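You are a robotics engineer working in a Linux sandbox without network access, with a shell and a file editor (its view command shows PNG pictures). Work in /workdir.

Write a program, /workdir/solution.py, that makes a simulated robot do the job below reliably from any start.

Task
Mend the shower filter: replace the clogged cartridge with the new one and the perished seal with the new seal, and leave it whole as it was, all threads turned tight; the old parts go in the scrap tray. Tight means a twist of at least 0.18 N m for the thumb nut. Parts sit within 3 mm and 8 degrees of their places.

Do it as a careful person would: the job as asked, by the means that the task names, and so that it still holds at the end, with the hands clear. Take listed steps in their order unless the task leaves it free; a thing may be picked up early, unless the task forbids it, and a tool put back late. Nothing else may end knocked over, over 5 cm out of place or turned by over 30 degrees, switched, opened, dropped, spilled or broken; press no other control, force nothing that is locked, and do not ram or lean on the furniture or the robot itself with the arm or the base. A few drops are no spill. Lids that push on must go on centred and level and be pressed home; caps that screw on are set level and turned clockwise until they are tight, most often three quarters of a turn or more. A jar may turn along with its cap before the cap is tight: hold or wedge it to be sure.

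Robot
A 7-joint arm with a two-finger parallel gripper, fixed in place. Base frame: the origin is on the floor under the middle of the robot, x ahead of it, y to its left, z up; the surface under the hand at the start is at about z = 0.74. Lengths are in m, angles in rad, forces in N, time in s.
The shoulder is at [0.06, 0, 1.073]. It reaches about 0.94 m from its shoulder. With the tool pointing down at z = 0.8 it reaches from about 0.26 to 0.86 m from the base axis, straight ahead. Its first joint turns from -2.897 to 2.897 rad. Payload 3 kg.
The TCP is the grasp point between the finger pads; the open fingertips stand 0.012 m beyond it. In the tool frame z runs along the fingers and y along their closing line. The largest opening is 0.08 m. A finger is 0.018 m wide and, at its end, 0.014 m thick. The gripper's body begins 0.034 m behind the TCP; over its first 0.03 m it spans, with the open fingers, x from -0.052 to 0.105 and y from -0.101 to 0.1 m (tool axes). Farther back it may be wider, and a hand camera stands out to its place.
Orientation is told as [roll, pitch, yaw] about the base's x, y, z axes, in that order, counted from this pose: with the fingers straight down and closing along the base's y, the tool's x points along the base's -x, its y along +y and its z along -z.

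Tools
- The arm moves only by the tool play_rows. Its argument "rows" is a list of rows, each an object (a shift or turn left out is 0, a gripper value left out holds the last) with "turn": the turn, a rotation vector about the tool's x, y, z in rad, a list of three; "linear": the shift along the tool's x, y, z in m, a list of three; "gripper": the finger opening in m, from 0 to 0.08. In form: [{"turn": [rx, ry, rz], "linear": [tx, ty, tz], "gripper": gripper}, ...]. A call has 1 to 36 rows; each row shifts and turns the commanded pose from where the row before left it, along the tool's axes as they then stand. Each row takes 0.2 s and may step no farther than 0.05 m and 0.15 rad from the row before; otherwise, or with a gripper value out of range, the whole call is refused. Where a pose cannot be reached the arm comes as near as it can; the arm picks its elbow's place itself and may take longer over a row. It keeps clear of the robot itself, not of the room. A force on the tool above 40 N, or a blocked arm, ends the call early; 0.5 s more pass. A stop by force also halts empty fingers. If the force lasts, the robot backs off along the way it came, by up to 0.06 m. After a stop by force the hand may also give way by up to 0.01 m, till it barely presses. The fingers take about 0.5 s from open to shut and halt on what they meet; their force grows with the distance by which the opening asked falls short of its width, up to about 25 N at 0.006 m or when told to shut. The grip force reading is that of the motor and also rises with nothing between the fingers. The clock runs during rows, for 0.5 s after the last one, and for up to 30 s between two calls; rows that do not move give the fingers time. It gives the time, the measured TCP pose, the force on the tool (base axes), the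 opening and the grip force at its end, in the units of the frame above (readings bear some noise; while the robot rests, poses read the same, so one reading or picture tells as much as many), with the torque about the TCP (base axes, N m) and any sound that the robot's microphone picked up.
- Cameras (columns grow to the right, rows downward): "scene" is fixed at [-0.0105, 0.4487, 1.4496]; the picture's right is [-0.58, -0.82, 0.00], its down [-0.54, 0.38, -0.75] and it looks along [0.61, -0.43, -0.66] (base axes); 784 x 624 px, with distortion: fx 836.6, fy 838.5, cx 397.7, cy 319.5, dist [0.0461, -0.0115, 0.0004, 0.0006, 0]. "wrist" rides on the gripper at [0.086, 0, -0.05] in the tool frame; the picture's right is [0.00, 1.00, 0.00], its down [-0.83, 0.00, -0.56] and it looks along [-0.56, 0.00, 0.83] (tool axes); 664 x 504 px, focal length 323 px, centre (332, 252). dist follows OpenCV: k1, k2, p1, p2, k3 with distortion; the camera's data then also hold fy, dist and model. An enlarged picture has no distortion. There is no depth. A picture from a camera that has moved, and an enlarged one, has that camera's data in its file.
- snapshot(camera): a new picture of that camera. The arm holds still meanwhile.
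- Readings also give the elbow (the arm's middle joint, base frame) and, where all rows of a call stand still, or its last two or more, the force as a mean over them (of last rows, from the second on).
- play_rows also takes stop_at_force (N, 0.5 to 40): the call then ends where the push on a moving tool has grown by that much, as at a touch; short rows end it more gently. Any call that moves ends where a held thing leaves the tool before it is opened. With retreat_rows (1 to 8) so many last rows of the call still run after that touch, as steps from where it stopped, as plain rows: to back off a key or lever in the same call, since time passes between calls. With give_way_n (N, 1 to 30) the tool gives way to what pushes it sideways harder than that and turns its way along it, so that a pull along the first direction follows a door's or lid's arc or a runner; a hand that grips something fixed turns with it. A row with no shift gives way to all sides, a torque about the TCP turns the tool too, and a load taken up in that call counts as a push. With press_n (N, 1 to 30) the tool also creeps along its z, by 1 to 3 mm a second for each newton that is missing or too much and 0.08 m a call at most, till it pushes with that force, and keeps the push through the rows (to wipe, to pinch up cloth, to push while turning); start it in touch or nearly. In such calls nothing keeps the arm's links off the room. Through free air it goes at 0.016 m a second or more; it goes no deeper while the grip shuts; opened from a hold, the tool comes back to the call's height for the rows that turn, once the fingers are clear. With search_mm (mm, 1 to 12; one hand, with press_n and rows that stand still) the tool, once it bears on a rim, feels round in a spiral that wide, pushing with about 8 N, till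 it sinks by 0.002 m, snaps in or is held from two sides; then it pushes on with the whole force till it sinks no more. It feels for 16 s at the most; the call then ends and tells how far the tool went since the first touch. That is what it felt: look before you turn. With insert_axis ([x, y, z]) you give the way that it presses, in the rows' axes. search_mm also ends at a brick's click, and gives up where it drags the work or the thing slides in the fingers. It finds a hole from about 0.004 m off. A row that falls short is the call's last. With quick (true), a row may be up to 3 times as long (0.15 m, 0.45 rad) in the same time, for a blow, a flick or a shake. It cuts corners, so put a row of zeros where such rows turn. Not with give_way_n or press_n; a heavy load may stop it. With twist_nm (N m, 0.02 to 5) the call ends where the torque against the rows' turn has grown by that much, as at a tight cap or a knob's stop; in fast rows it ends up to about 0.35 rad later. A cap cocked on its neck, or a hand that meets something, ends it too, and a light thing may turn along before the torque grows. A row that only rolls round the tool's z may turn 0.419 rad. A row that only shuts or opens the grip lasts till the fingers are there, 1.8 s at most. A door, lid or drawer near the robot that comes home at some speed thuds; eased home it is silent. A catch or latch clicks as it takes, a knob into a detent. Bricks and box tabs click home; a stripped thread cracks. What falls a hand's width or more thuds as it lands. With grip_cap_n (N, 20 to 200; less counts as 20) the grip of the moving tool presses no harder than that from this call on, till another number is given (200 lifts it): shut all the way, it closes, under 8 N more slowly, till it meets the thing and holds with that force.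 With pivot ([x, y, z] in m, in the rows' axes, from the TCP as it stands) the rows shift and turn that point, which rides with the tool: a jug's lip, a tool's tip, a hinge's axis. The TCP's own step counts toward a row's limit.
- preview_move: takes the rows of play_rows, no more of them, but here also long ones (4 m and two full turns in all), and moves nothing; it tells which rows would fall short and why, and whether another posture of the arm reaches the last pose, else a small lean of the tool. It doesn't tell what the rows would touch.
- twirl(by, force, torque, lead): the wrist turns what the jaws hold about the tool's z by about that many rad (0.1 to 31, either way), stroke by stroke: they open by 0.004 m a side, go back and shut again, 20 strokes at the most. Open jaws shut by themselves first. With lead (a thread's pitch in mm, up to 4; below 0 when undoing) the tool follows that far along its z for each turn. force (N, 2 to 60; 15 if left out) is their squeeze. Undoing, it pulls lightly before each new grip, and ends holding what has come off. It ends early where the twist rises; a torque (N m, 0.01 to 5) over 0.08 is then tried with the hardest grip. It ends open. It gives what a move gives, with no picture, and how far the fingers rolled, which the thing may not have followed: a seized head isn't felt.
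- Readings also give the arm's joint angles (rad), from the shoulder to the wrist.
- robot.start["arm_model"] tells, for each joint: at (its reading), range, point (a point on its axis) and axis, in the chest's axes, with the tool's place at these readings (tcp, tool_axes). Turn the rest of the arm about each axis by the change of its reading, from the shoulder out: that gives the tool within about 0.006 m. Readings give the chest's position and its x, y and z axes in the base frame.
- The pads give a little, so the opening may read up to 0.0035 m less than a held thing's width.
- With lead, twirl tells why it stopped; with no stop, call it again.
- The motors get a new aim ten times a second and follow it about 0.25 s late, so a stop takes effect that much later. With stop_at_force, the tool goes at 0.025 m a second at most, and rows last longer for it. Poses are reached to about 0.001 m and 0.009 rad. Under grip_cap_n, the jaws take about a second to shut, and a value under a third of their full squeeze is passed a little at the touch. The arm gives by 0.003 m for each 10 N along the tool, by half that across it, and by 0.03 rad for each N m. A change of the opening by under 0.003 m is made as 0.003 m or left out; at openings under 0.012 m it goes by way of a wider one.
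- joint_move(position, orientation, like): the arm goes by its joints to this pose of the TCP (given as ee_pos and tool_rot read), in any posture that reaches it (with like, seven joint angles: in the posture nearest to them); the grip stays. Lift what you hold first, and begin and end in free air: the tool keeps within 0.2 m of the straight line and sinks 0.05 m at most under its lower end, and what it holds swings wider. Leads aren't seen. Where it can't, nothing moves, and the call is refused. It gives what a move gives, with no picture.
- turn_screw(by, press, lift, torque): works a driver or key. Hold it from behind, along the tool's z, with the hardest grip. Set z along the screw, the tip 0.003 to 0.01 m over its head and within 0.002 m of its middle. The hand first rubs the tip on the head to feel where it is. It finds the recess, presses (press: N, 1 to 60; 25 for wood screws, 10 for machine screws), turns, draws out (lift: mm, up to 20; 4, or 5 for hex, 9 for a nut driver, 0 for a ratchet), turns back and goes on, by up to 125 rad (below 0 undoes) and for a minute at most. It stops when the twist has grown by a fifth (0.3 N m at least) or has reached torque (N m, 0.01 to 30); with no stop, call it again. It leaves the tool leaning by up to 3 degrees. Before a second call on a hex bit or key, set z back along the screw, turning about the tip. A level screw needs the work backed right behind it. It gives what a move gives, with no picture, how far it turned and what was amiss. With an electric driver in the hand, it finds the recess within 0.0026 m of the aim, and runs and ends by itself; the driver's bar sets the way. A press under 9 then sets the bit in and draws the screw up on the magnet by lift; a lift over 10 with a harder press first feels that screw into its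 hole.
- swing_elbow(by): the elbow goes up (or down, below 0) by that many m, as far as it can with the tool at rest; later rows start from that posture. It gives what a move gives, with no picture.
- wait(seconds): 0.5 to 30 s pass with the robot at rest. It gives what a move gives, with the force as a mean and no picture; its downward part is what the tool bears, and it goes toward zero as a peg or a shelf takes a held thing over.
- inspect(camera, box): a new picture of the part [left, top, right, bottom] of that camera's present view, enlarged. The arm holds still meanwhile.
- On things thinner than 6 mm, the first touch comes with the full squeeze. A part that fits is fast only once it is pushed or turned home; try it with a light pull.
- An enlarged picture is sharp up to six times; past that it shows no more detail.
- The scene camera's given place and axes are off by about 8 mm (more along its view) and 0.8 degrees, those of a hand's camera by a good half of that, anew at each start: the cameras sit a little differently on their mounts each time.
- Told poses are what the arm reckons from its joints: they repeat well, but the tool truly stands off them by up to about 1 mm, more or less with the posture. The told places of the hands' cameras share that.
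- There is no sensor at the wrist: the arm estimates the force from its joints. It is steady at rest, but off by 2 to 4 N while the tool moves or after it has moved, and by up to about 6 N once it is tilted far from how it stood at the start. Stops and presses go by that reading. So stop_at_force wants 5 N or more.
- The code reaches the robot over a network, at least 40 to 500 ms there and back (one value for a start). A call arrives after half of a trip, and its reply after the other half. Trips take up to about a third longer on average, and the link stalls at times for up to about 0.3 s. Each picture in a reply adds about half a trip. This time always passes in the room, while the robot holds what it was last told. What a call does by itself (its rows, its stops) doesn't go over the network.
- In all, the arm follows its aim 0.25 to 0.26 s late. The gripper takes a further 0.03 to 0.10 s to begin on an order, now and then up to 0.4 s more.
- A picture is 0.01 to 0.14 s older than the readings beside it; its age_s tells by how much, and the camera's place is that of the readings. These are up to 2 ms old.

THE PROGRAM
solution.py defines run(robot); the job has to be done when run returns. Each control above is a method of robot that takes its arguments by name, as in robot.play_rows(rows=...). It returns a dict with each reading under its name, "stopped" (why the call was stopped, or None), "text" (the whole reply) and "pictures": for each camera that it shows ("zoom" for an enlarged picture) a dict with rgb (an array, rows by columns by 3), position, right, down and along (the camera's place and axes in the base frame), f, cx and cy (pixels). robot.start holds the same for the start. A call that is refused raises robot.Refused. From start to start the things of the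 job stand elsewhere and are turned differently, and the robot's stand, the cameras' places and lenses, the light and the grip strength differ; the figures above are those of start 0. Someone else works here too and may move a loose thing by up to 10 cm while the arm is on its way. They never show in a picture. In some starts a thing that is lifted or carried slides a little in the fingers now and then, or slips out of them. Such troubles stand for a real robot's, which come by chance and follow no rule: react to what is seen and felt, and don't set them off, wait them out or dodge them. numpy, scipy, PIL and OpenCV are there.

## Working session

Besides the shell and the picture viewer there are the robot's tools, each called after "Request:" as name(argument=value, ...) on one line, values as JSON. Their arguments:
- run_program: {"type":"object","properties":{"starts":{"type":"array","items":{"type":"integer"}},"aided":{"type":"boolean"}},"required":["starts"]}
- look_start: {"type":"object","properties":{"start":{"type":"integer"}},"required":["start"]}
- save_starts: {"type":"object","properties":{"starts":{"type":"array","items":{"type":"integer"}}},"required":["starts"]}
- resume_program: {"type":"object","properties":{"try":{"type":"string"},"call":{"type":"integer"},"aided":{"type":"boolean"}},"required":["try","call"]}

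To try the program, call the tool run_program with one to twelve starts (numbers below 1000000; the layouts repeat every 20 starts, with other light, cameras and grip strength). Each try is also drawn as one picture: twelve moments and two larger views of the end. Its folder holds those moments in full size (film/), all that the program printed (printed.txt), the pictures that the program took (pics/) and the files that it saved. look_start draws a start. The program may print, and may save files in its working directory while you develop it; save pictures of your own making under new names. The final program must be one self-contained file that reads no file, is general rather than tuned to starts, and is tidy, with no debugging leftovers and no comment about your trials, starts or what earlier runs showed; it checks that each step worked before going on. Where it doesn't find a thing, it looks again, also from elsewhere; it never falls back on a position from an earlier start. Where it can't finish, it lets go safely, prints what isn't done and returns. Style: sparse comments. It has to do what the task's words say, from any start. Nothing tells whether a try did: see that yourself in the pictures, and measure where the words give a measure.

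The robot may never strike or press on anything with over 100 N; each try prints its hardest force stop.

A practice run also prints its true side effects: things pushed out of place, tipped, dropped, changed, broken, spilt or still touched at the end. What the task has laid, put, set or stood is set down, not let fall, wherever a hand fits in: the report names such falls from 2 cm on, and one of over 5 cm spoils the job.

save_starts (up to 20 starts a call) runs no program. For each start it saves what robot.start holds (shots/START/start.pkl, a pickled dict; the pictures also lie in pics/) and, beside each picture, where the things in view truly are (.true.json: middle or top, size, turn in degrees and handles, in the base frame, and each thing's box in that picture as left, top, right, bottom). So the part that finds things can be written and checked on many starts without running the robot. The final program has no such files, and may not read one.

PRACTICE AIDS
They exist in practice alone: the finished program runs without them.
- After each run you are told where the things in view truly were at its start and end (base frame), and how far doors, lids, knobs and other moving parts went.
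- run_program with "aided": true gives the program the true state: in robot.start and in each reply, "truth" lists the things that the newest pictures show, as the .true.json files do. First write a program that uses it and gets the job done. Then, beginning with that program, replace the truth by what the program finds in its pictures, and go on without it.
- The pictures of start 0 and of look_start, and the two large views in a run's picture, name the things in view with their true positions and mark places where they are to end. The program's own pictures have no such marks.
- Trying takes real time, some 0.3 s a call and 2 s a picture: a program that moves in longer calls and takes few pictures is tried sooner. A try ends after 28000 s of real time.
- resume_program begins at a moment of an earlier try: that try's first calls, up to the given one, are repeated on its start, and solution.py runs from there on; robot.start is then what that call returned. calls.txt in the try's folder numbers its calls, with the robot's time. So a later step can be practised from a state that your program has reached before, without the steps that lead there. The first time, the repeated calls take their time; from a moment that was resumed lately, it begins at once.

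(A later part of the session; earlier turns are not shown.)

```bash
cd /workdir && ls && wc -l src/* && cat mk.sh && cat src/a_vision.py
```

```text
dev
mk.sh
pics
runs
shots
solution.py
src
start0
  491 src/a_vision.py
  385 src/b_arm.py
  736 src/c_job.py
  179 src/z_dev.py
 1791 total
#!/bin/sh
# mk.sh | mk.sh final | mk.sh RUN_DIR CALL [LAST_STEP]
cd /workdir; cat src/a_vision.py src/b_arm.py src/c_job.py > solution.py
[ "$1" = final ] || cat src/z_dev.py >> solution.py
[ -n "$2" ] && echo "_RESUME = ($2, '$(base64 -w0 runs/$1/ck_$2.bin)', ${3:-99})" >> solution.py
python3 -m pyflakes solution.py 2>/dev/null; python3 -c "import ast;ast.parse(open('solution.py').read())"
"""Mends the shower filter: swaps its cartridge and seal, and screws it together again."""
from contextlib import suppress
from dataclasses import dataclass
from functools import cached_property
from itertools import product

import cv2
import numpy as np
from scipy.optimize import least_squares
from scipy.spatial.transform import Rotation

MM = 1e-3
UP = np.array([0.0, 0.0, 1.0])
TOOL_DOWN = np.diag([-1.0, 1.0, -1.0])
TIP = 0.012
PALM = 0.034
PITCH = 1.25 * MM

# Heights above the table and sizes of the fixtures.
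PLATE_TOP, PORT_TOP, BLOCK_TOP, ROD_TOP, WHOLE_MIDDLE = 0.010, 0.046, 0.089, 0.154, 0.103
TRAY_FLOOR, TRAY_RIM, SCRAP_RIM = 0.004, 0.011, 0.028
PLATE_SIZE, TRAY_SIZE, SCRAP_SIZE = (0.15, 0.10), (0.16, 0.11), (0.156, 0.116)

NONE, BLUE, RED, WHITE, BROWN, GREY, HOLE, GLASS, WOOD, GREEN, METAL, DARK = range(12)


def unit(v):
    return v / np.maximum(np.linalg.norm(v, axis=-1, keepdims=True), 1e-12)


def turn(vector):
    return Rotation.from_rotvec(vector).as_matrix()


def at(xy, z):
    return np.array([xy[0], xy[1], z], float)


def heading(angle):
    return np.array([np.cos(angle), np.sin(angle), 0.0])


def angle_between(a, b):
    return float(np.arccos(np.clip(np.dot(a, b), -1, 1)))


def apart(a, b):
    return float(np.hypot(a[0] - b[0], a[1] - b[1]))


def frame(axis):
    x = unit(np.cross([0, 1, 0] if abs(axis[1]) < 0.9 else [1, 0, 0], axis))
    return np.column_stack([x, np.cross(axis, x), axis])


def sample(image, uv):
    uv = np.clip(uv, -9, 9999).astype(np.float32)
    return cv2.remap(image, uv[..., 0], uv[..., 1], cv2.INTER_LINEAR)


def disc(radius):
    return cv2.getStructuringElement(cv2.MORPH_ELLIPSE, (2 * int(radius) + 1,) * 2)


@dataclass
class Pose:
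    centre: np.ndarray
    axis: np.ndarray
    score: float = 0.0


class Shape:
    """A solid of revolution. Outline: (radius, height, colour up to the next point), in mm."""

    def __init__(self, colour, outline, body=None, reversible=False):
        self.colour, self.body, self.reversible = colour, body, reversible
        points = np.array([p[:2] for p in outline]) * MM
        self.radius, self.height = points.max(axis=0)
        self.points = points - [0, self.height / 2]
        self.labels = [p[2] for p in outline]
        self.size = float(np.hypot(self.radius, self.height / 2))

    def tilt(self, axis):
        return float(np.arccos(np.clip(abs(axis[2]) if self.reversible else axis[2], -1, 1)))

    def half_height(self, axis):
        """How far the centre lies above the lowest point."""
        side = np.sqrt(max(0.0, 1 - axis[2] ** 2))
        return float(np.max(self.points[:, 0] * side - self.points[:, 1] * axis[2]))

    def cast(self, pose, origin, rays, through=NONE):
        """The colour that each ray meets first, other than `through`."""
        axes = frame(pose.axis)
        o, d = (origin - pose.centre) @ axes, rays @ axes
        dd, od = d[..., 0] ** 2 + d[..., 1] ** 2, o[0] * d[..., 0] + o[1] * d[..., 1]
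        oo, dz = o[0] ** 2 + o[1] ** 2, d[..., 2]
        nearest, seen = np.full(dz.shape, np.inf), np.zeros(dz.shape, int)
        with np.errstate(all='ignore'):
            for (r0, z0), (r1, z1), label in zip(self.points, np.roll(self.points, -1, 0), self.labels):
                if label == through:
                    continue
                if z0 == z1:
                    t = (z0 - o[2]) / dz
                    hits = [(t, (np.sqrt(oo + 2 * t * od + t * t * dd) - r0) / (r1 - r0))]
                else:
                    k = (r1 - r0) / (z1 - z0)
                    r = r0 + k * (o[2] - z0)
                    a, b = dd - (k * dz) ** 2, od - r * k * dz
                    root = np.sqrt(b * b - a * (oo - r * r))
                    hits = [(t, (o[2] + t * dz - z0) / (z1 - z0)) for t in ((-b - root) / a, (root - b) / a)]
                for t, share in hits:
                    first = (t > 0) & (t < nearest) & (share >= 0) & (share <= 1)
                    nearest[first], seen[first] = t[first], label
        return seen

    def edges(self, pose, view):
        """Points on the border of the shape's main colour, with their outward normals in the picture."""
        axes = frame(pose.axis)
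        eye = (view.origin - pose.centre) @ axes
        points, tangents = [], []
        for (r0, z0), (r1, z1) in zip(self.points, np.roll(self.points, -1, 0)):
            if r0 < 10 * MM:
                continue
            a = np.linspace(0, 2 * np.pi, int(r0 / MM * 5), endpoint=False)
            points.append(np.column_stack([r0 * np.cos(a), r0 * np.sin(a), np.full(len(a), z0)]))
            tangents.append(np.column_stack([-np.sin(a), np.cos(a), 0 * a]))
            if r0 == r1 and np.hypot(*eye[:2]) > r0:
                z = np.linspace(z0, z1, int(abs(z1 - z0) / MM) + 2)[1:-1]
                for side in (-1, 1):
                    a = np.arctan2(eye[1], eye[0]) + side * np.arccos(r0 / np.hypot(*eye[:2]))
                    points.append(r0 * heading(a) + np.outer(z, UP))
                    tangents.append(np.tile(UP, (len(z), 1)))
        points = np.vstack(points) @ axes.T + pose.centre
        uv, normals = view.normals(points, np.vstack(tangents) @ axes.T)
        a, b = (self.cast(pose, view.origin, view.rays(uv + s * normals)) for s in (-0.03, 0.03))
        keep = ((a == self.colour) != (b == self.colour)) & (a != HOLE) & (b != HOLE) & view.sees(uv)
        normals[b == self.colour] *= -1
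        return points[keep], normals[keep]


def cartridge(pleats):
    return Shape(BLUE, [(6.7, 0, BLUE), (21.3, 0, BLUE), (22, 0.7, BLUE), (22, 3, BLUE), (20.5, 3, pleats),
                        (20.5, 33, BLUE), (22, 33, BLUE), (22, 35.3, BLUE), (21.3, 36, BLUE), (6.7, 36, HOLE),
                        (5.2, 34.5, HOLE), (5.2, 1.5, HOLE)], body=pleats, reversible=True)


def seal(colour):
    return Shape(colour, [(5.5, 0, colour), (11.3, 0, colour), (12, 0.7, colour), (12, 8.3, colour),
                          (11.3, 9, colour), (5.5, 9, HOLE), (4.5, 8, HOLE), (4.5, 1, HOLE)], reversible=True)


NUT_OUTSIDE = [(15, 0, BLUE), (15.7, 0.7, BLUE), (15.7, 15.5, BLUE), (15.2, 16, BLUE), (15.2, 19, BLUE),
               (13.2, 21, BLUE), (0, 21, BLUE)]
COVER_OUTSIDE = [(26, 0, BLUE), (29, 0, BLUE), (29, 5, GLASS), (28.6, 5, GLASS), (28.6, 83, BLUE), (29, 83, BLUE),
                 (29, 85.3, BLUE), (28.3, 86, BLUE)]
COVER_INSIDE = [(5.2, 83, BLUE), (26, 83, GLASS), (26, 5, BLUE)]
NUT = Shape(BLUE, NUT_OUTSIDE + [(0, 16, HOLE), (4, 16, HOLE), (4, 1, HOLE), (5, 0, BLUE)])
COVER = Shape(BLUE, COVER_OUTSIDE + [(5.2, 86, HOLE)] + COVER_INSIDE)
WHOLE = Shape(BLUE, COVER_OUTSIDE + [(12, 86, HOLE), (12, 95, BLUE)] + [(r, z + 95, c) for r, z, c in NUT_OUTSIDE]
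              + [(0, 83, BLUE)] + COVER_INSIDE)


@dataclass
class Rectangle:
    xy: np.ndarray
    yaw: float
    size: tuple

    def local(self, points):
        return (np.asarray(points)[..., :2] - self.xy) @ turn(self.yaw * UP)[:2, :2]

    def world(self, points):
        return np.asarray(points) @ turn(self.yaw * UP)[:2, :2].T + self.xy

    def inset(self, points):
        """How far the points lie inside."""
        return np.min(np.array(self.size) / 2 - np.abs(self.local(points)), axis=-1)


def plate_edges(plate, table, view):
    """Points on the outline of the filter's base plate, with their outward normals in the picture."""
    points, tangents, outward = [], [], []
    for side in range(4):
        out, along = heading(plate.yaw + side * np.pi / 2), heading(plate.yaw + (side + 1) * np.pi / 2)
        reach, length = plate.size[side % 2] / 2 - 0.2 * MM, plate.size[1 - side % 2] / 2 - 8 * MM
        faces_camera = (view.origin[:2] - plate.xy) @ out[:2] > reach
        steps = np.linspace(-length, length, int(length / MM / 2))
        points.append(at(plate.xy, table + (0.0058 if faces_camera else PLATE_TOP)) + reach * out
                      + np.outer(steps, along))
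        tangents.append(np.tile(along, (len(steps), 1)))
        outward.append(np.tile(out, (len(steps), 1)))
    points = np.vstack(points)
    uv, normals = view.normals(points, np.vstack(tangents))
    normals *= np.sign(np.sum((view.project(points + MM * np.vstack(outward)) - uv) * normals, 1))[:, None]
    hidden = WHOLE.cast(Pose(at(plate.xy, table + WHOLE_MIDDLE), UP), view.origin, view.rays(uv)) != NONE
    keep = view.sees(uv) & ~hidden
    return points[keep], normals[keep]


class View:
    """A picture with its camera. `mount` corrects the told place: shift and turn in the camera's axes."""

    def __init__(self, picture, mount=np.zeros(6)):
        self.rgb = np.ascontiguousarray(picture['rgb'][..., :3]).astype(np.float32)
        axes = np.column_stack([picture[k] for k in ('right', 'down', 'along')])
        self.told = np.array(picture['position'], float), Rotation.from_matrix(axes).as_matrix()
        self.focal = np.array([picture['f'], picture.get('fy', picture['f'])], float)
        self.middle = np.array([picture['cx'], picture['cy']], float) - 0.5
        self.dist = np.array(picture.get('dist', np.zeros(5)), float)
        self.clear = np.zeros(self.rgb.shape[:2], np.float32)
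        self.clear[2:-2, 2:-2] = 1
        self.maps = {}
        self.remount(mount)

    def remount(self, mount):
        position, axes = self.told
        self.origin, self.axes = position + axes @ mount[:3], axes @ turn(mount[3:])

    def distort(self, xy):
        k1, k2, p1, p2, k3 = self.dist
        x, y = xy[..., 0], xy[..., 1]
        rr = np.minimum(x * x + y * y, 2.0)
        gain = 1 + rr * (k1 + rr * (k2 + rr * k3))
        return np.stack([x * gain + 2 * p1 * x * y + p2 * (rr + 2 * x * x),
                         y * gain + 2 * p2 * x * y + p1 * (rr + 2 * y * y)], -1)

    def project(self, points):
        c = (points - self.origin) @ self.axes
        xy = c[..., :2] / np.maximum(c[..., 2:], 1e-4)
        return (self.distort(xy) if self.dist.any() else xy) * self.focal + self.middle

    def rays(self, uv):
        xy = seen = (uv - self.middle) / self.focal
        for _ in range(6 if self.dist.any() else 0):
            xy = xy + seen - self.distort(xy)
        return np.concatenate([xy, np.ones(xy.shape[:-1] + (1,))], -1) @ self.axes.T

    def on_level(self, uv, z):
        rays = self.rays(np.asarray(uv, float))
        return self.origin + rays * (z - self.origin[2]) / np.minimum(rays[..., 2:], -1e-3)

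    def scale(self, point):
        """Pixels per metre at a point."""
        return self.focal[0] / max((point - self.origin) @ self.axes[:, 2], 0.02)

    def normals(self, points, tangents):
        uv = self.project(points)
        along = unit(self.project(points + 1e-5 * tangents) - uv)
        return uv, along[:, ::-1] * [1, -1]

    def sees(self, uv):
        return sample(self.clear, np.reshape(uv, (-1, 1, 2)))[:, 0] > 0.99

    def hide(self, points):
        hull = cv2.convexHull(np.clip(self.project(points), -2e4, 2e4).astype(np.int32))
        cv2.fillConvexPoly(self.clear, hull, 0)

    @cached_property
    def hsv(self):
        return cv2.split(cv2.cvtColor(cv2.GaussianBlur(self.rgb, (0, 0), 0.7), cv2.COLOR_RGB2HSV))

    @cached_property
    def light(self):
        """The brightness of the table top."""
        hue, sat, val = self.hsv
        wood = (hue > 18) & (hue < 52) & (sat > 0.2) & (sat < 0.65) & (val > 90)
        return float(np.median(val[wood])) if wood.mean() > 0.03 else 190.0

    def mask(self, colour):
        if colour not in self.maps:
            hue, sat, val = self.hsv
            shade = val / self.light
            tests = {
                BLUE: lambda: (hue > 195) & (hue < 255) & (sat > 0.2) & (sat * shade > 0.14),
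                RED: lambda: ((hue < 14) | (hue > 340)) & (sat > 0.5) & (sat * val > 25),
                GREEN: lambda: (hue > 80) & (hue < 165) & (sat > 0.3),
                WOOD: lambda: (hue > 18) & (hue < 52) & (sat > 0.2) & (sat < 0.72) & (shade > 0.5),
                BROWN: lambda: ((hue < 32) | (hue > 330)) & (sat > 0.4) & (shade < 0.65),
                WHITE: lambda: (sat < 0.33) & (shade > 0.2),
                GREY: lambda: (sat < 0.24) & (shade > 0.25) & (shade < 1.0) & ((hue < 190) | (sat < 0.1)),
                METAL: lambda: (sat < 0.2) & (shade > 0.42),
                DARK: lambda: (sat < 0.4) & (shade < 0.65) & ((hue > 170) | (sat < 0.15)),
            }
            self.maps[colour] = tests[colour]().astype(np.float32)
        return self.maps[colour]

    def contrast(self, colour):
        """An image that is brighter inside things of this colour than around them."""
        if colour == GREY:
            return 100 * cv2.GaussianBlur(self.mask(GREY), (0, 0), 1)
        return self.rgb @ np.array({BLUE: (-1, 0, 1), RED: (1, -1.6, 0.3)}[colour], np.float32)

    def match(self, image, points, normals, reach):
        """For each point, the nearby place along its normal where the image falls most steeply."""
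        uv = self.project(points)
        steps = np.arange(-int(reach) - 2, int(reach) + 2.1, 0.5)
        line = uv[:, None] + steps[:, None] * normals[:, None]
        profile = sum(sample(image, line + s * normals[:, None, ::-1] * [1, -1]) for s in (-1, 0, 1)) / 3
        fall = profile[:, :-4] + profile[:, 1:-3] - profile[:, 3:-1] - profile[:, 4:]
        steps = steps[2:-2]
        best = np.argmax(fall * (1 - 0.5 * (steps / (reach + 1)) ** 2), axis=1)
        inner, rows = np.clip(best, 1, len(steps) - 2), np.arange(len(uv))
        a, b, c = (fall[rows, inner + i] for i in (-1, 0, 1))
        offset = steps[inner] + 0.5 * np.clip(0.5 * (c - a) / np.maximum(2 * b - a - c, 1e-3), -1, 1)
        found = uv + offset[:, None] * normals
        return found, (b > 16) & (best == inner) & self.sees(found)


def solve(residuals, guess, prior):
    """Robust least squares over changes whose expected sizes are `prior`."""
    def cost(x):
        r = residuals(x * prior)
        return np.concatenate([np.sign(r) * np.sqrt(np.log1p(r * r)), x])
    return least_squares(cost, guess / prior, max_nfev=12).x * prior


class Matches:
    """Model points paired with the edges that a view shows near them."""

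    def __init__(self, view, colour, points, normals, centre, reach):
        scale = view.scale(centre)
        self.view, self.total = view, len(points)
        self.noise = max(0.6, 0.15 * MM * scale, 0.3 * reach * scale)
        uv, good = np.zeros((0, 2)), np.zeros(0, bool)
        if self.total:
            uv, good = view.match(view.contrast(colour), points, normals, max(2, reach * scale))
        self.points, self.normals, self.uv = points[good], normals[good], uv[good]

    def errors(self, points):
        return np.sum((self.view.project(points) - self.uv) * self.normals, 1) / self.noise


NARROWING = (1, 0.6, 0.35, 0.2, 0.15)


def fit_shape(shape, start, views, slack, axes=np.eye(3), reach=0.004):
    """Fits a shape to its edges. `slack`: how far it may shift along, and turn about, each of the axes."""
    prior, change = np.maximum(slack, 1e-9), np.zeros(6)

    def moved(x):
        return start.centre + axes @ x[:3], turn(axes @ x[3:])

    for share in NARROWING:
        centre, spin = moved(change)
        pose = Pose(centre, spin @ start.axis)
        found = [Matches(v, shape.colour, *shape.edges(pose, v), centre, share * reach) for v in views]
        if sum(len(m.points) for m in found) < 12:
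            return Pose(start.centre, start.axis)
        offsets = [(m.points - centre) @ spin for m in found]

        def residuals(x):
            c, s = moved(x)
            return np.concatenate([m.errors(p @ s.T + c) for m, p in zip(found, offsets)])
        change = solve(residuals, change, prior)
    centre, spin = moved(change)
    return Pose(centre, spin @ start.axis, np.sum(np.abs(residuals(change)) < 2) / sum(m.total for m in found))


def fit_plate(plate, table, view, reach=0.005):
    """The plate fitted to its edges, and the share of its outline that agrees."""
    for share in NARROWING:
        centre = at(plate.xy, table)
        found = Matches(view, BLUE, *plate_edges(plate, table, view), centre, share * reach)
        if len(found.points) < 30:
            return plate, 0.0

        def residuals(x):
            return found.errors((found.points - centre) @ turn(x[2] * UP).T + centre + at(x, 0))
        change = solve(residuals, np.zeros(3), np.array([0.01, 0.01, 0.1]))
        plate = Rectangle(plate.xy + change[:2], plate.yaw + change[2], plate.size)
    return plate, np.sum(np.abs(residuals(change)) < 2) / found.total


def calibrate(views, plate, table, table_slack):
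    """Fits the hand camera's mount together with the whole filter, which all the views show."""
    prior, x = np.array([0.004] * 3 + [0.008] * 3 + [0.02, 0.02, table_slack, 0.1]), np.zeros(10)

    def state(x):
        for view in views:
            view.remount(x[:6])
        return Rectangle(plate.xy + x[6:8], plate.yaw + x[9], plate.size), table + x[8]

    for reach in (0.012, 0.009, 0.006, 0.004, 0.002, 0.001, 0.001):
        now, level = state(x)
        foot, whole = at(now.xy, level), Pose(at(now.xy, level + WHOLE_MIDDLE), UP)
        found = [Matches(v, BLUE, *WHOLE.edges(whole, v), whole.centre, reach) for v in views]
        found += [Matches(v, BLUE, *plate_edges(now, level, v), foot, reach) for v in views]

        def residuals(x):
            new, height = state(x)
            spin = turn((new.yaw - now.yaw) * UP)
            return np.concatenate([m.errors((m.points - foot) @ spin.T + at(new.xy, height)) for m in found])
        x = solve(residuals, x, prior)
    return x[:6], *state(x)


def slide_shape(shape, pose, view, reach):
    """Slides a shape over its level to where the view's colours agree with it best."""
    scale = view.scale(pose.centre)
    step = max(shape.size * scale / 22, 0.5)
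    inner, extra = 34, int(min(reach * scale / step, 150))
    line = step * np.arange(-inner - extra, inner + extra + 1)
    middle = view.project(pose.centre)
    grid = middle + np.stack(np.meshgrid(line, line), -1)
    rays = view.rays(grid[extra:len(line) - extra, extra:len(line) - extra])
    labels = shape.cast(pose, view.origin, rays, through=GLASS if shape is COVER else NONE)
    clear = sample(view.clear, grid)

    def share(image, region):
        region = region.astype(np.float32)
        seen = cv2.matchTemplate(clear, region, cv2.TM_CCORR)
        total = cv2.matchTemplate(sample(image, grid) * clear, region, cv2.TM_CCORR)
        return total / np.maximum(seen, 0.6 * region.sum() + 1e-3)

    main = (labels == shape.colour).astype(np.uint8)
    halo = (cv2.dilate(main, disc(5)) > cv2.dilate(main, disc(1))) & (labels != HOLE)
    score = share(view.mask(shape.colour), main) - share(view.mask(shape.colour), halo)
    if shape.body and np.sum(labels == shape.body) > 40:
        score -= 0.5 * (1 - share(view.mask(shape.body), labels == shape.body))
    row, column = np.unravel_index(np.argmax(score), score.shape)
    centre = view.on_level(middle + step * (np.array([column, row]) - extra), pose.centre[2])
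    return Pose(centre, pose.axis, float(score[row, column]))


def blobs(view, colour, z, least=25e-6):
    """Where patches of a colour would be if they lay at the given height."""
    _, _, stats, middles = cv2.connectedComponentsWithStats((view.mask(colour) * view.clear).astype(np.uint8))
    places = view.on_level(middles[1:], z)
    return [p for p, area in zip(places, stats[1:, cv2.CC_STAT_AREA]) if area > max(8, least * view.scale(p) ** 2)]


def ground_share(shape, pose, view):
    """The share of table top or green tray in what surrounds a shape in the picture."""
    a = np.linspace(0, 2 * np.pi, 40, endpoint=False)
    ring = np.column_stack([np.cos(a), np.sin(a)]) * view.scale(pose.centre)
    uv = view.project(pose.centre) + np.stack([(shape.size + gap) * ring for gap in (0.004, 0.012, 0.02)])
    ground = sample((view.mask(WOOD) + view.mask(GREEN)) * view.clear, uv)
    return float(ground.sum() / max(sample(view.clear, uv).sum(), 30))


def hole_contrast(shape, pose, view):
    """How much darker the middle of the end that faces the camera is than the ring around it."""
    end = pose.axis * np.sign((view.origin - pose.centre) @ pose.axis)
    a = np.linspace(0, 2 * np.pi, 24, endpoint=False)
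    ring = np.column_stack([np.cos(a), np.sin(a), 0 * a]) @ frame(end).T
    middle, around = (np.median(sample(view.hsv[2], view.project(pose.centre + end * shape.height / 2 + r * ring)[None]))
                      for r in (2.5 * MM, 9 * MM))
    return float(1 - middle / max(around, 1))


def find_rectangle(views, size, z, colours, near, reach):
    """The best rectangle of these colours, with wood around it, at a height and near a place."""
    step, border = 0.0025, 0.018
    inner = int((np.hypot(*size) / 2 + border) / step) + 2
    extra = int(reach / step)
    line = step * np.arange(-inner - extra, inner + extra + 1)
    grid = np.stack(np.meshgrid(line, line), -1)
    points = np.dstack([grid + near[:2], np.full(grid.shape[:2], z)])
    seen = inside = wood = 0
    for view in views:
        uv = view.project(points)
        seen = seen + sample(view.clear, uv)
        inside = inside + sample(np.max([view.mask(c) for c in colours], axis=0) * view.clear, uv)
        wood = wood + sample(view.mask(WOOD) * view.clear, uv)
    inside, wood = inside / np.maximum(seen, 1), wood / np.maximum(seen, 1)
    best = -1, None
    for yaw in np.radians(np.arange(0, 180, 3)):
        inset = Rectangle(np.zeros(2), yaw, size).inset(grid[extra:len(line) - extra, extra:len(line) - extra])
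        body, halo = inset > 0, (inset <= 0) & (inset > -border)
        edge = body & (inset < border)
        kernel = (0.5 * body / body.sum() + 0.5 * edge / edge.sum() - halo / halo.sum()).astype(np.float32)
        score = cv2.matchTemplate(inside - 0.5 * wood, kernel, cv2.TM_CCORR) / 1.5
        row, column = np.unravel_index(np.argmax(score), score.shape)
        if score[row, column] > best[0]:
            best = score[row, column], Rectangle(near[:2] + step * (np.array([column, row]) - extra), yaw, size)
    return best[1], float(best[0])


def find_filter(views, table):
    """The base plate under the assembled filter, or None."""
    best, centre = 0.25, None
    for spot in (p for view in views for p in blobs(view, BLUE, table + 0.135, 2e-4) if 0.3 < np.hypot(*p[:2]) < 0.9):
        fits = [slide_shape(WHOLE, Pose(at(spot, table + WHOLE_MIDDLE), UP), view, 0.04) for view in views]
        fits = sorted(fits, key=lambda fit: fit.score)[-2:]
        score = np.mean([fit.score for fit in fits]) - 5 * apart(fits[0].centre, fits[1].centre)
        if score > best:
            best, centre = score, (fits[0].centre + fits[1].centre) / 2
    if centre is None:
        return None
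    return Rectangle(centre[:2], find_rectangle(views, PLATE_SIZE, table + PLATE_TOP, [DARK], centre, 0.01)[0].yaw,
                     PLATE_SIZE)
```

```bash
cd /workdir && cat src/b_arm.py
```

```text
class Trouble(Exception):
    """A step cannot be done."""


class Blocked(Trouble):
    """The arm does not get to a pose."""


class Dropped(Exception):
    """The part has left the fingers."""


def azimuth(point):
    return float(np.arctan2(point[1], point[0]))


def tool(yaw, lean=(0.0, 0.0)):
    return turn(yaw * UP) @ TOOL_DOWN @ turn([lean[0], lean[1], 0.0])


def yaw_and_lean(rot, position):
    """Inverse of `tool`, with the yaw on the branch that the last joint reaches."""
    z = rot[:, 2]
    swing = turn(unit(np.cross(-UP, z)) * angle_between(-UP, z))
    level = swing.T @ rot
    middle = azimuth(position) + 0.78
    yaw = middle + (np.arctan2(-level[1, 0], -level[0, 0]) - middle + np.pi) % (2 * np.pi) - np.pi
    return yaw, Rotation.from_matrix(level.T @ rot).as_rotvec()[:2]


def stretch(position, rot):
    """The share of its length that the arm needs for a pose."""
    wrist = position - 0.207 * rot[:, 2] - [0.06, 0.0, 1.073]
    wrist -= 0.088 * unit(wrist - (wrist @ rot[:, 2]) * rot[:, 2])
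    return float(np.linalg.norm(wrist)) / 0.719


def reachable(position, rot):
    return (stretch(position, rot) < 0.993 and np.hypot(*position[:2]) > 0.3
            and -1.75 < yaw_and_lean(rot, position)[0] - azimuth(position) < 3.3)


def wrist_points(position, rot):
    """The underside of the wrist joint, which comes low when the fingers point outward."""
    z, outward = rot[:, 2], heading(azimuth(position))
    centre = position - 0.207 * z - 0.088 * unit(outward - (outward @ z) * z)
    return centre + box((-0.05, 0.05), (-0.05, 0.05), (-0.07, -0.07), 0.02)


def box(x, y, z, spacing=0.008):
    axes = [np.linspace(a, b, int((b - a) / spacing) + 2 if b > a else 1) for a, b in (x, y, z)]
    return np.stack(np.meshgrid(*axes), -1).reshape(-1, 3)


def finger(opening, side):
    inner = opening / 2
    points = np.vstack([box((-0.009, 0.009), (inner, inner + thick), (z, z), 0.005)
                        for z, thick in ((TIP, 0.014), (-0.005, 0.015), (-0.02, 0.022), (-PALM, 0.028))])
    return points * [1, side, 1]


HAND_BODY = np.vstack([box((-0.052, 0.045), (-0.101, 0.101), (-PALM, -PALM)),
                       box((0.045, 0.108), (-0.03, 0.03), (-PALM, -PALM)),
                       box((-0.052, -0.052), (-0.101, 0.101), (-0.11, -PALM), 0.02),
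                       box((0.12, 0.12), (-0.03, 0.03), (-0.09, -0.05), 0.015),
                       box((-0.065, 0.065), (-0.065, 0.065), (-0.3, -0.12), 0.03)])


YAWS = np.arange(-1.6, 3.1, 0.2)
LEANS = np.radians(np.arange(-30, 66, 5))


def hand_points(opening):
    return np.vstack([finger(opening, 1), finger(opening, -1), HAND_BODY])


class Arm:
    """Moves by absolute poses. Rows are relative to the commanded pose, of which `aim` keeps track."""

    def __init__(self, robot):
        self.robot = robot
        self.loaded, self.missed = False, []
        self.read(robot.start)
        self.resync()

    def read(self, reply):
        self.reply = reply
        self.position = np.array(reply['ee_pos'], float)
        self.rot = Rotation.from_euler('xyz', reply['tool_rot']).as_matrix() @ TOOL_DOWN
        self.opening, self.squeeze = reply['opening'], reply['grip_force']

    def resync(self):
        self.aim, self.aim_rot, self.checks = self.position.copy(), self.rot.copy(), 0

    @property
    def yaw(self):
        return yaw_and_lean(self.aim_rot, self.aim)[0]

    def setbacks(self, position, rot):
        """How often the arm has failed to get to a pose like this."""
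        return sum(apart(position, p) < 0.05 and Rotation.from_matrix(rot.T @ r).magnitude() < 0.3 for p, r in self.missed)

    def play(self, rows, **options):
        """Plays rows; tells whether a touch or a twist ended them."""
        self.read(self.robot.play_rows(rows=rows, **options))
        stopped = self.reply['stopped']
        if stopped or 'press_n' in options:
            self.resync()
        if self.loaded and (self.opening < 0.005 or self.squeeze < 1 or 'left the tool' in (stopped or '')):
            self.loaded = False
            raise Dropped()
        return bool(stopped)

    def rows_through(self, path, speed, eased):
        """Rows along a path of (x, y, z, yaw, lean x, lean y), from the present aim on."""
        yaw, lean = yaw_and_lean(self.aim_rot, self.aim)
        path = np.vstack([np.r_[self.aim, yaw, lean], path])
        steps = np.diff(path, axis=0)
        rate = min(0.135, 0.05 + 0.7 * speed)
        length = np.maximum(np.linalg.norm(steps[:, :3], axis=1) / (0.2 * speed),
                            (np.abs(steps[:, 3]) + np.linalg.norm(steps[:, 4:], axis=1)) / rate)
        length = np.r_[0, np.cumsum(length + 1e-9)]
        ramp = min(3, int(length[-1] / 2) + 1) if eased else 0
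        count = int(np.ceil(length[-1])) + ramp
        pace = np.minimum(np.minimum(np.arange(count), np.arange(count)[::-1]) + 1, ramp + 1)
        marks = np.r_[0, np.cumsum(pace)] * length[-1] / pace.sum()
        poses = np.column_stack([np.interp(marks, length, column) for column in path.T])
        rots = [tool(p[3], p[4:]) for p in poses]
        rows = [{'linear': (a.T @ d).tolist(), 'turn': Rotation.from_matrix(a.T @ b).as_rotvec().tolist()}
                for a, b, d in zip(rots, rots[1:], np.diff(poses[:, :3], axis=0))]
        return rows, poses[-1, :3], rots[-1]

    def follow(self, path, speed, touch=None, opening=None):
        """Follows a path; tells whether something stopped it."""
        rows, end, end_rot = self.rows_through(path, speed, eased=not touch)
        if opening is not None:
            rows[0]['gripper'] = float(opening)
        moves = np.linalg.norm(end - self.aim) > 3 * MM
        for first in range(0, len(rows), 36):
            if self.play(rows[first:first + 36], **({'stop_at_force': touch} if touch else {})):
                return True
            if 'out of reach' in self.reply['text']:
                self.resync()
                self.missed.append((end, end_rot))
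                raise Blocked('a pose is out of reach')
        self.aim, self.aim_rot = end, end_rot
        if moves:
            self.checks += 1
            gain = 1 if np.linalg.norm(self.position - end) > 2 * MM else 1 / min(self.checks + 0.3, 3)
            self.aim = end + gain * (self.position - end)
            self.aim_rot = end_rot @ turn(gain * Rotation.from_matrix(end_rot.T @ self.rot).as_rotvec())
        return False

    def move(self, position, rot=None, speed=0.08, touch=None, opening=None):
        yaw, lean = yaw_and_lean(self.aim_rot if rot is None else rot, position)
        return self.follow([np.r_[position, yaw, lean]], speed, touch, opening)

    def feel(self, position, rot=None, force=6.0, speed=0.02):
        """Goes slowly to a place; tells whether it met something. A touch counts once it repeats."""
        way = unit(position - self.aim)
        last = None
        for _ in range(8):
            if not self.move(position, rot, speed, touch=force):
                return False
            if last is not None and np.linalg.norm(self.position - last) < 1.2 * MM:
                break
            last = self.position
            self.move(self.aim - 1.5 * MM * way, speed=0.02)
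        return True

    def grip(self, opening):
        self.loaded = False
        self.play([{'gripper': float(opening)}, {}])
        self.resync()

    def spin(self, angle, rise=0.0, rate=0.4, **options):
        """Turns about the tool's axis, anticlockwise from above, while rising."""
        count = int(abs(angle) / rate) + 1
        stopped = self.play([{'turn': [0, 0, -angle / count], 'linear': [0, 0, -rise / count]}] * count, **options)
        self.resync()
        return stopped

    def shift(self, depth):
        """Moves the commanded pose along the tool's axis, even against what stops the tool."""
        self.play([{'linear': [0, 0, depth / 2]}] * 2)
        self.resync()

    def wring(self, depth, force):
        """Goes down while turning, until it pushes with that force."""
        self.move(self.aim - depth * UP, turn(-40 * depth * UP) @ self.aim_rot, speed=0.007, touch=force)

    def weight(self):
        return -self.reply['force'][2]

    def held_down(self, free_weight):
        """Pulls lightly; tells whether what the hand holds is fast."""
        for _ in range(5):
            self.shift(-1.5 * MM)
            if self.weight() > free_weight + 5:
                self.shift(1.5 * MM)
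                return True
        return False

    def twist(self):
        """The torque that resists a clockwise turn."""
        return self.reply['ft_torque'][2]


class Eyes:
    """Takes pictures, with the fingers masked out."""

    def __init__(self, robot, arm):
        self.robot, self.arm, self.mount = robot, arm, np.zeros(6)
        view = View(robot.start['pictures']['wrist'])
        self.place, self.axes = (view.origin - arm.position) @ arm.rot, arm.rot.T @ view.axes
        self.focal, self.size = view.focal[0], np.array(view.rgb.shape[1::-1])

    def look(self, centre=None, radius=0.0):
        """The hand camera's view, enlarged around a place if one is given."""
        arm = self.arm
        if centre is None:
            picture = self.robot.snapshot(camera='wrist')['pictures']['wrist']
        else:
            ray = ((centre - arm.position) @ arm.rot - self.place) @ self.axes
            scale = self.focal / max(ray[2], 0.03)
            half = self.size / 2 * np.clip(2 * radius * scale / self.size[1], 0.2, 0.95)
            middle = np.clip(ray[:2] * scale + self.size / 2, half, self.size - half)
            corners = np.rint(np.r_[middle - half, middle + half]).astype(int).tolist()
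            picture = self.robot.inspect(camera='wrist', box=corners)['pictures']['zoom']
        view = View(picture, self.mount)
        for side in (-1, 1):
            view.hide((finger(arm.opening, side) * [1.15, 1, 1.1]) @ arm.rot.T + arm.position)
        return view

    def scene(self):
        view = View(self.robot.snapshot(camera='scene')['pictures']['scene'])
        view.hide(hand_points(self.arm.opening) @ self.arm.rot.T + self.arm.position)
        return view


class Bench:
    """A map of the table: free wood, and the heights of what stands on it."""

    CELL, CORNER, CELLS = 0.0025, np.array([0.05, -0.75]), (480, 680)

    def __init__(self):
        self.xy = np.stack(np.meshgrid(*(np.arange(n) for n in self.CELLS), indexing='ij'), -1) * self.CELL + self.CORNER
        self.level = 0.74
        self.plate = self.tray = self.scrap = None
        self.top = np.ones(self.CELLS, bool)
        self.clutter = np.zeros(self.CELLS, np.float32)

    def read(self, image, points):
        cell = np.clip(np.rint((np.asarray(points)[..., :2] - self.CORNER) / self.CELL).astype(int), 0,
                       np.array(self.CELLS) - 1)
        return image[cell[..., 0], cell[..., 1]]

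    def distance(self, region):
        """For each cell of a region, how far its border is."""
        return cv2.distanceTransform(region.astype(np.uint8), cv2.DIST_L2, 5) * self.CELL

    def survey(self, views):
        points = np.dstack([self.xy, np.full(self.CELLS, self.level)])
        wood, bright = np.zeros(self.CELLS, bool), np.zeros(self.CELLS, bool)
        for view in views:
            uv = view.project(points)
            wood |= sample(view.mask(WOOD) * view.clear, uv) > 0.9
            bright |= sample(view.hsv[2] * view.clear, uv) > 0.6 * view.light
        for rectangle in (self.plate, self.tray, self.scrap):
            wood |= rectangle.inset(self.xy) > -0.025
        wood = cv2.morphologyEx(wood.astype(np.uint8), cv2.MORPH_CLOSE, disc(2))
        _, labels = cv2.connectedComponents(cv2.morphologyEx(wood, cv2.MORPH_OPEN, disc(6)))
        self.top = labels == self.read(labels, self.plate.xy)
        unknown = cv2.morphologyEx((bright & ~self.top).astype(np.uint8), cv2.MORPH_OPEN, disc(5)) > 0
        self.clutter = (unknown * np.minimum(0.03 + 2.5 * self.distance(~self.top), 0.27)).astype(np.float32)

    def near_top(self, xy, reach):
        return any(self.read(self.top, xy[:2] + reach * share * heading(a)[:2])
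                   for share in (0, 0.5, 1) for a in np.arange(0, 6, np.pi / 4))

    def free_spots(self, room, near):
        """Pairs of a bare place on the table and how awkward it is."""
        bare = self.distance(self.top & (room.grown[0] < self.level + MM))[::6, ::6].ravel()
        xy = self.xy[::6, ::6].reshape(-1, 2)
        radius = np.linalg.norm(xy, axis=1)
        cost = (0.05 * np.linalg.norm(xy - near[:2], axis=1) + 0.2 * np.maximum(0.1 - bare, 0)
                + 0.3 * np.maximum(np.abs(radius - 0.56) - 0.14, 0))
        return [(xy[i], cost[i]) for i in np.argsort(cost + (bare < 0.04))[:25]]

    def ground(self, xy):
        if self.plate.inset(xy) > 0:
            return self.level + PLATE_TOP
        trays = [r for r in (self.tray, self.scrap) if r is not None]
        return self.level + (TRAY_FLOOR if any(r.inset(xy) > 0 for r in trays) else 0.0)

    def heights(self, things):
        """Heights above the floor of the fixtures and of the given (shape, pose) pairs."""
        image = self.clutter.copy()

        def add(region, height):
            image[region] = np.maximum(image[region], height)

        for tray, rim in ((self.tray, TRAY_RIM), (self.scrap, SCRAP_RIM)):
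            if tray is not None:
                inset = tray.inset(self.xy)
                add(inset > 0, TRAY_FLOOR)
                add((inset > -0.003) & (inset < 0.007), rim + 3 * MM)
        local = self.plate.local(self.xy)
        radius = np.linalg.norm(local, axis=-1)
        add(self.plate.inset(self.xy) > 0, PLATE_TOP)
        add((radius < 0.034) | (np.abs(local) < [0.062, 0.014]).all(-1), PORT_TOP)
        add(radius < 0.024, BLOCK_TOP)
        add(radius < 0.008, ROD_TOP)
        for shape, pose in things:
            outline = (shape_points(shape, pose)[:, :2] - self.CORNER) / self.CELL
            hull = cv2.convexHull(np.rint(outline[:, ::-1]).astype(np.int32))
            region = cv2.fillConvexPoly(np.zeros(self.CELLS, np.uint8), hull, 1) > 0
            add(region, pose.centre[2] + shape.half_height(-pose.axis) - self.level)
        return image + np.float32(self.level)


def shape_points(shape, pose):
    a = np.linspace(0, 2 * np.pi, 20, endpoint=False)
    ring = shape.radius * np.column_stack([np.cos(a), np.sin(a), 0 * a])
    points = np.vstack([ring + z * shape.height * UP for z in (-0.5, 0, 0.5)]
                       + [0.5 * ring + z * shape.height * UP for z in (-0.5, 0.5)])
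    return points @ frame(pose.axis).T + pose.centre


def tip_depth(rot):
    """How far the fingertips reach below the TCP."""
    return float(-np.min(finger(0.02, 1) @ rot[2]))


def stance(shape, in_hand):
    """The hand's lean for setting a held part down, and by how much its tilt then misses the aim.

    The aim is that it stands, if the hand can lean so far, and otherwise that it lies."""
    axis = -in_hand.axis if shape.reversible and in_hand.axis[2] > 0 else in_hand.axis
    slant = np.arctan2(axis[0], -axis[2])
    if abs(slant) < 0.05:
        return 0.0, 0.0
    standing, lying = [], []
    for lean in np.r_[LEANS, np.clip(slant, LEANS[0], LEANS[-1])]:
        rot = tool(0.0, (0, lean))
        tilt = shape.tilt(rot @ axis)
        height = max(shape.half_height(rot @ axis) - rot[2] @ in_hand.centre, tip_depth(rot))
        if height + np.min(HAND_BODY @ rot[2]) > 2 * MM:
            standing.append((tilt, lean))
            lying.append((abs(tilt - np.pi / 2) + 0.1 * abs(lean), lean))
    if min(standing)[0] < 0.6 * np.arctan2(shape.radius, shape.height / 2):
        return min(standing)[::-1]
    return min(lying)[1], 2 + min(lying)[0]


class Room:
    """Tells how much room the hand has among the things on the table."""

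    MARGINS = (0, 1, 2, 3, 5, 8)

    def __init__(self, bench, things):
        self.bench = bench
        heights = bench.heights(things)
        self.grown = [cv2.dilate(heights, disc(m)) for m in self.MARGINS]

    def gap(self, points):
        """The sideways gap around some points, up to 0.02 m; below -0.1 if they meet something."""
        gap = None
        for cells, heights in zip(self.MARGINS, self.grown):
            inside = np.sum(points[:, 2] < self.bench.read(heights, points) + 0.3 * MM)
            if inside:
                return -0.1 - 0.01 * np.sqrt(inside) if gap is None else gap
            gap = cells * self.bench.CELL
        return gap

    def margin(self, points, position, rot):
        """The gap around the wrist and these tool points."""
        return self.gap(np.vstack([points @ rot.T + position, wrist_points(position, rot)]))

    def lowest(self, points, xy, rot):
        """The tool's height at which these points just clear what is under and near them."""
        points = np.vstack([points @ rot.T + at(xy, 0), wrist_points(at(xy, 0), rot)])
        return float(np.max(self.bench.read(self.grown[-1], points) - points[:, 2]))
```

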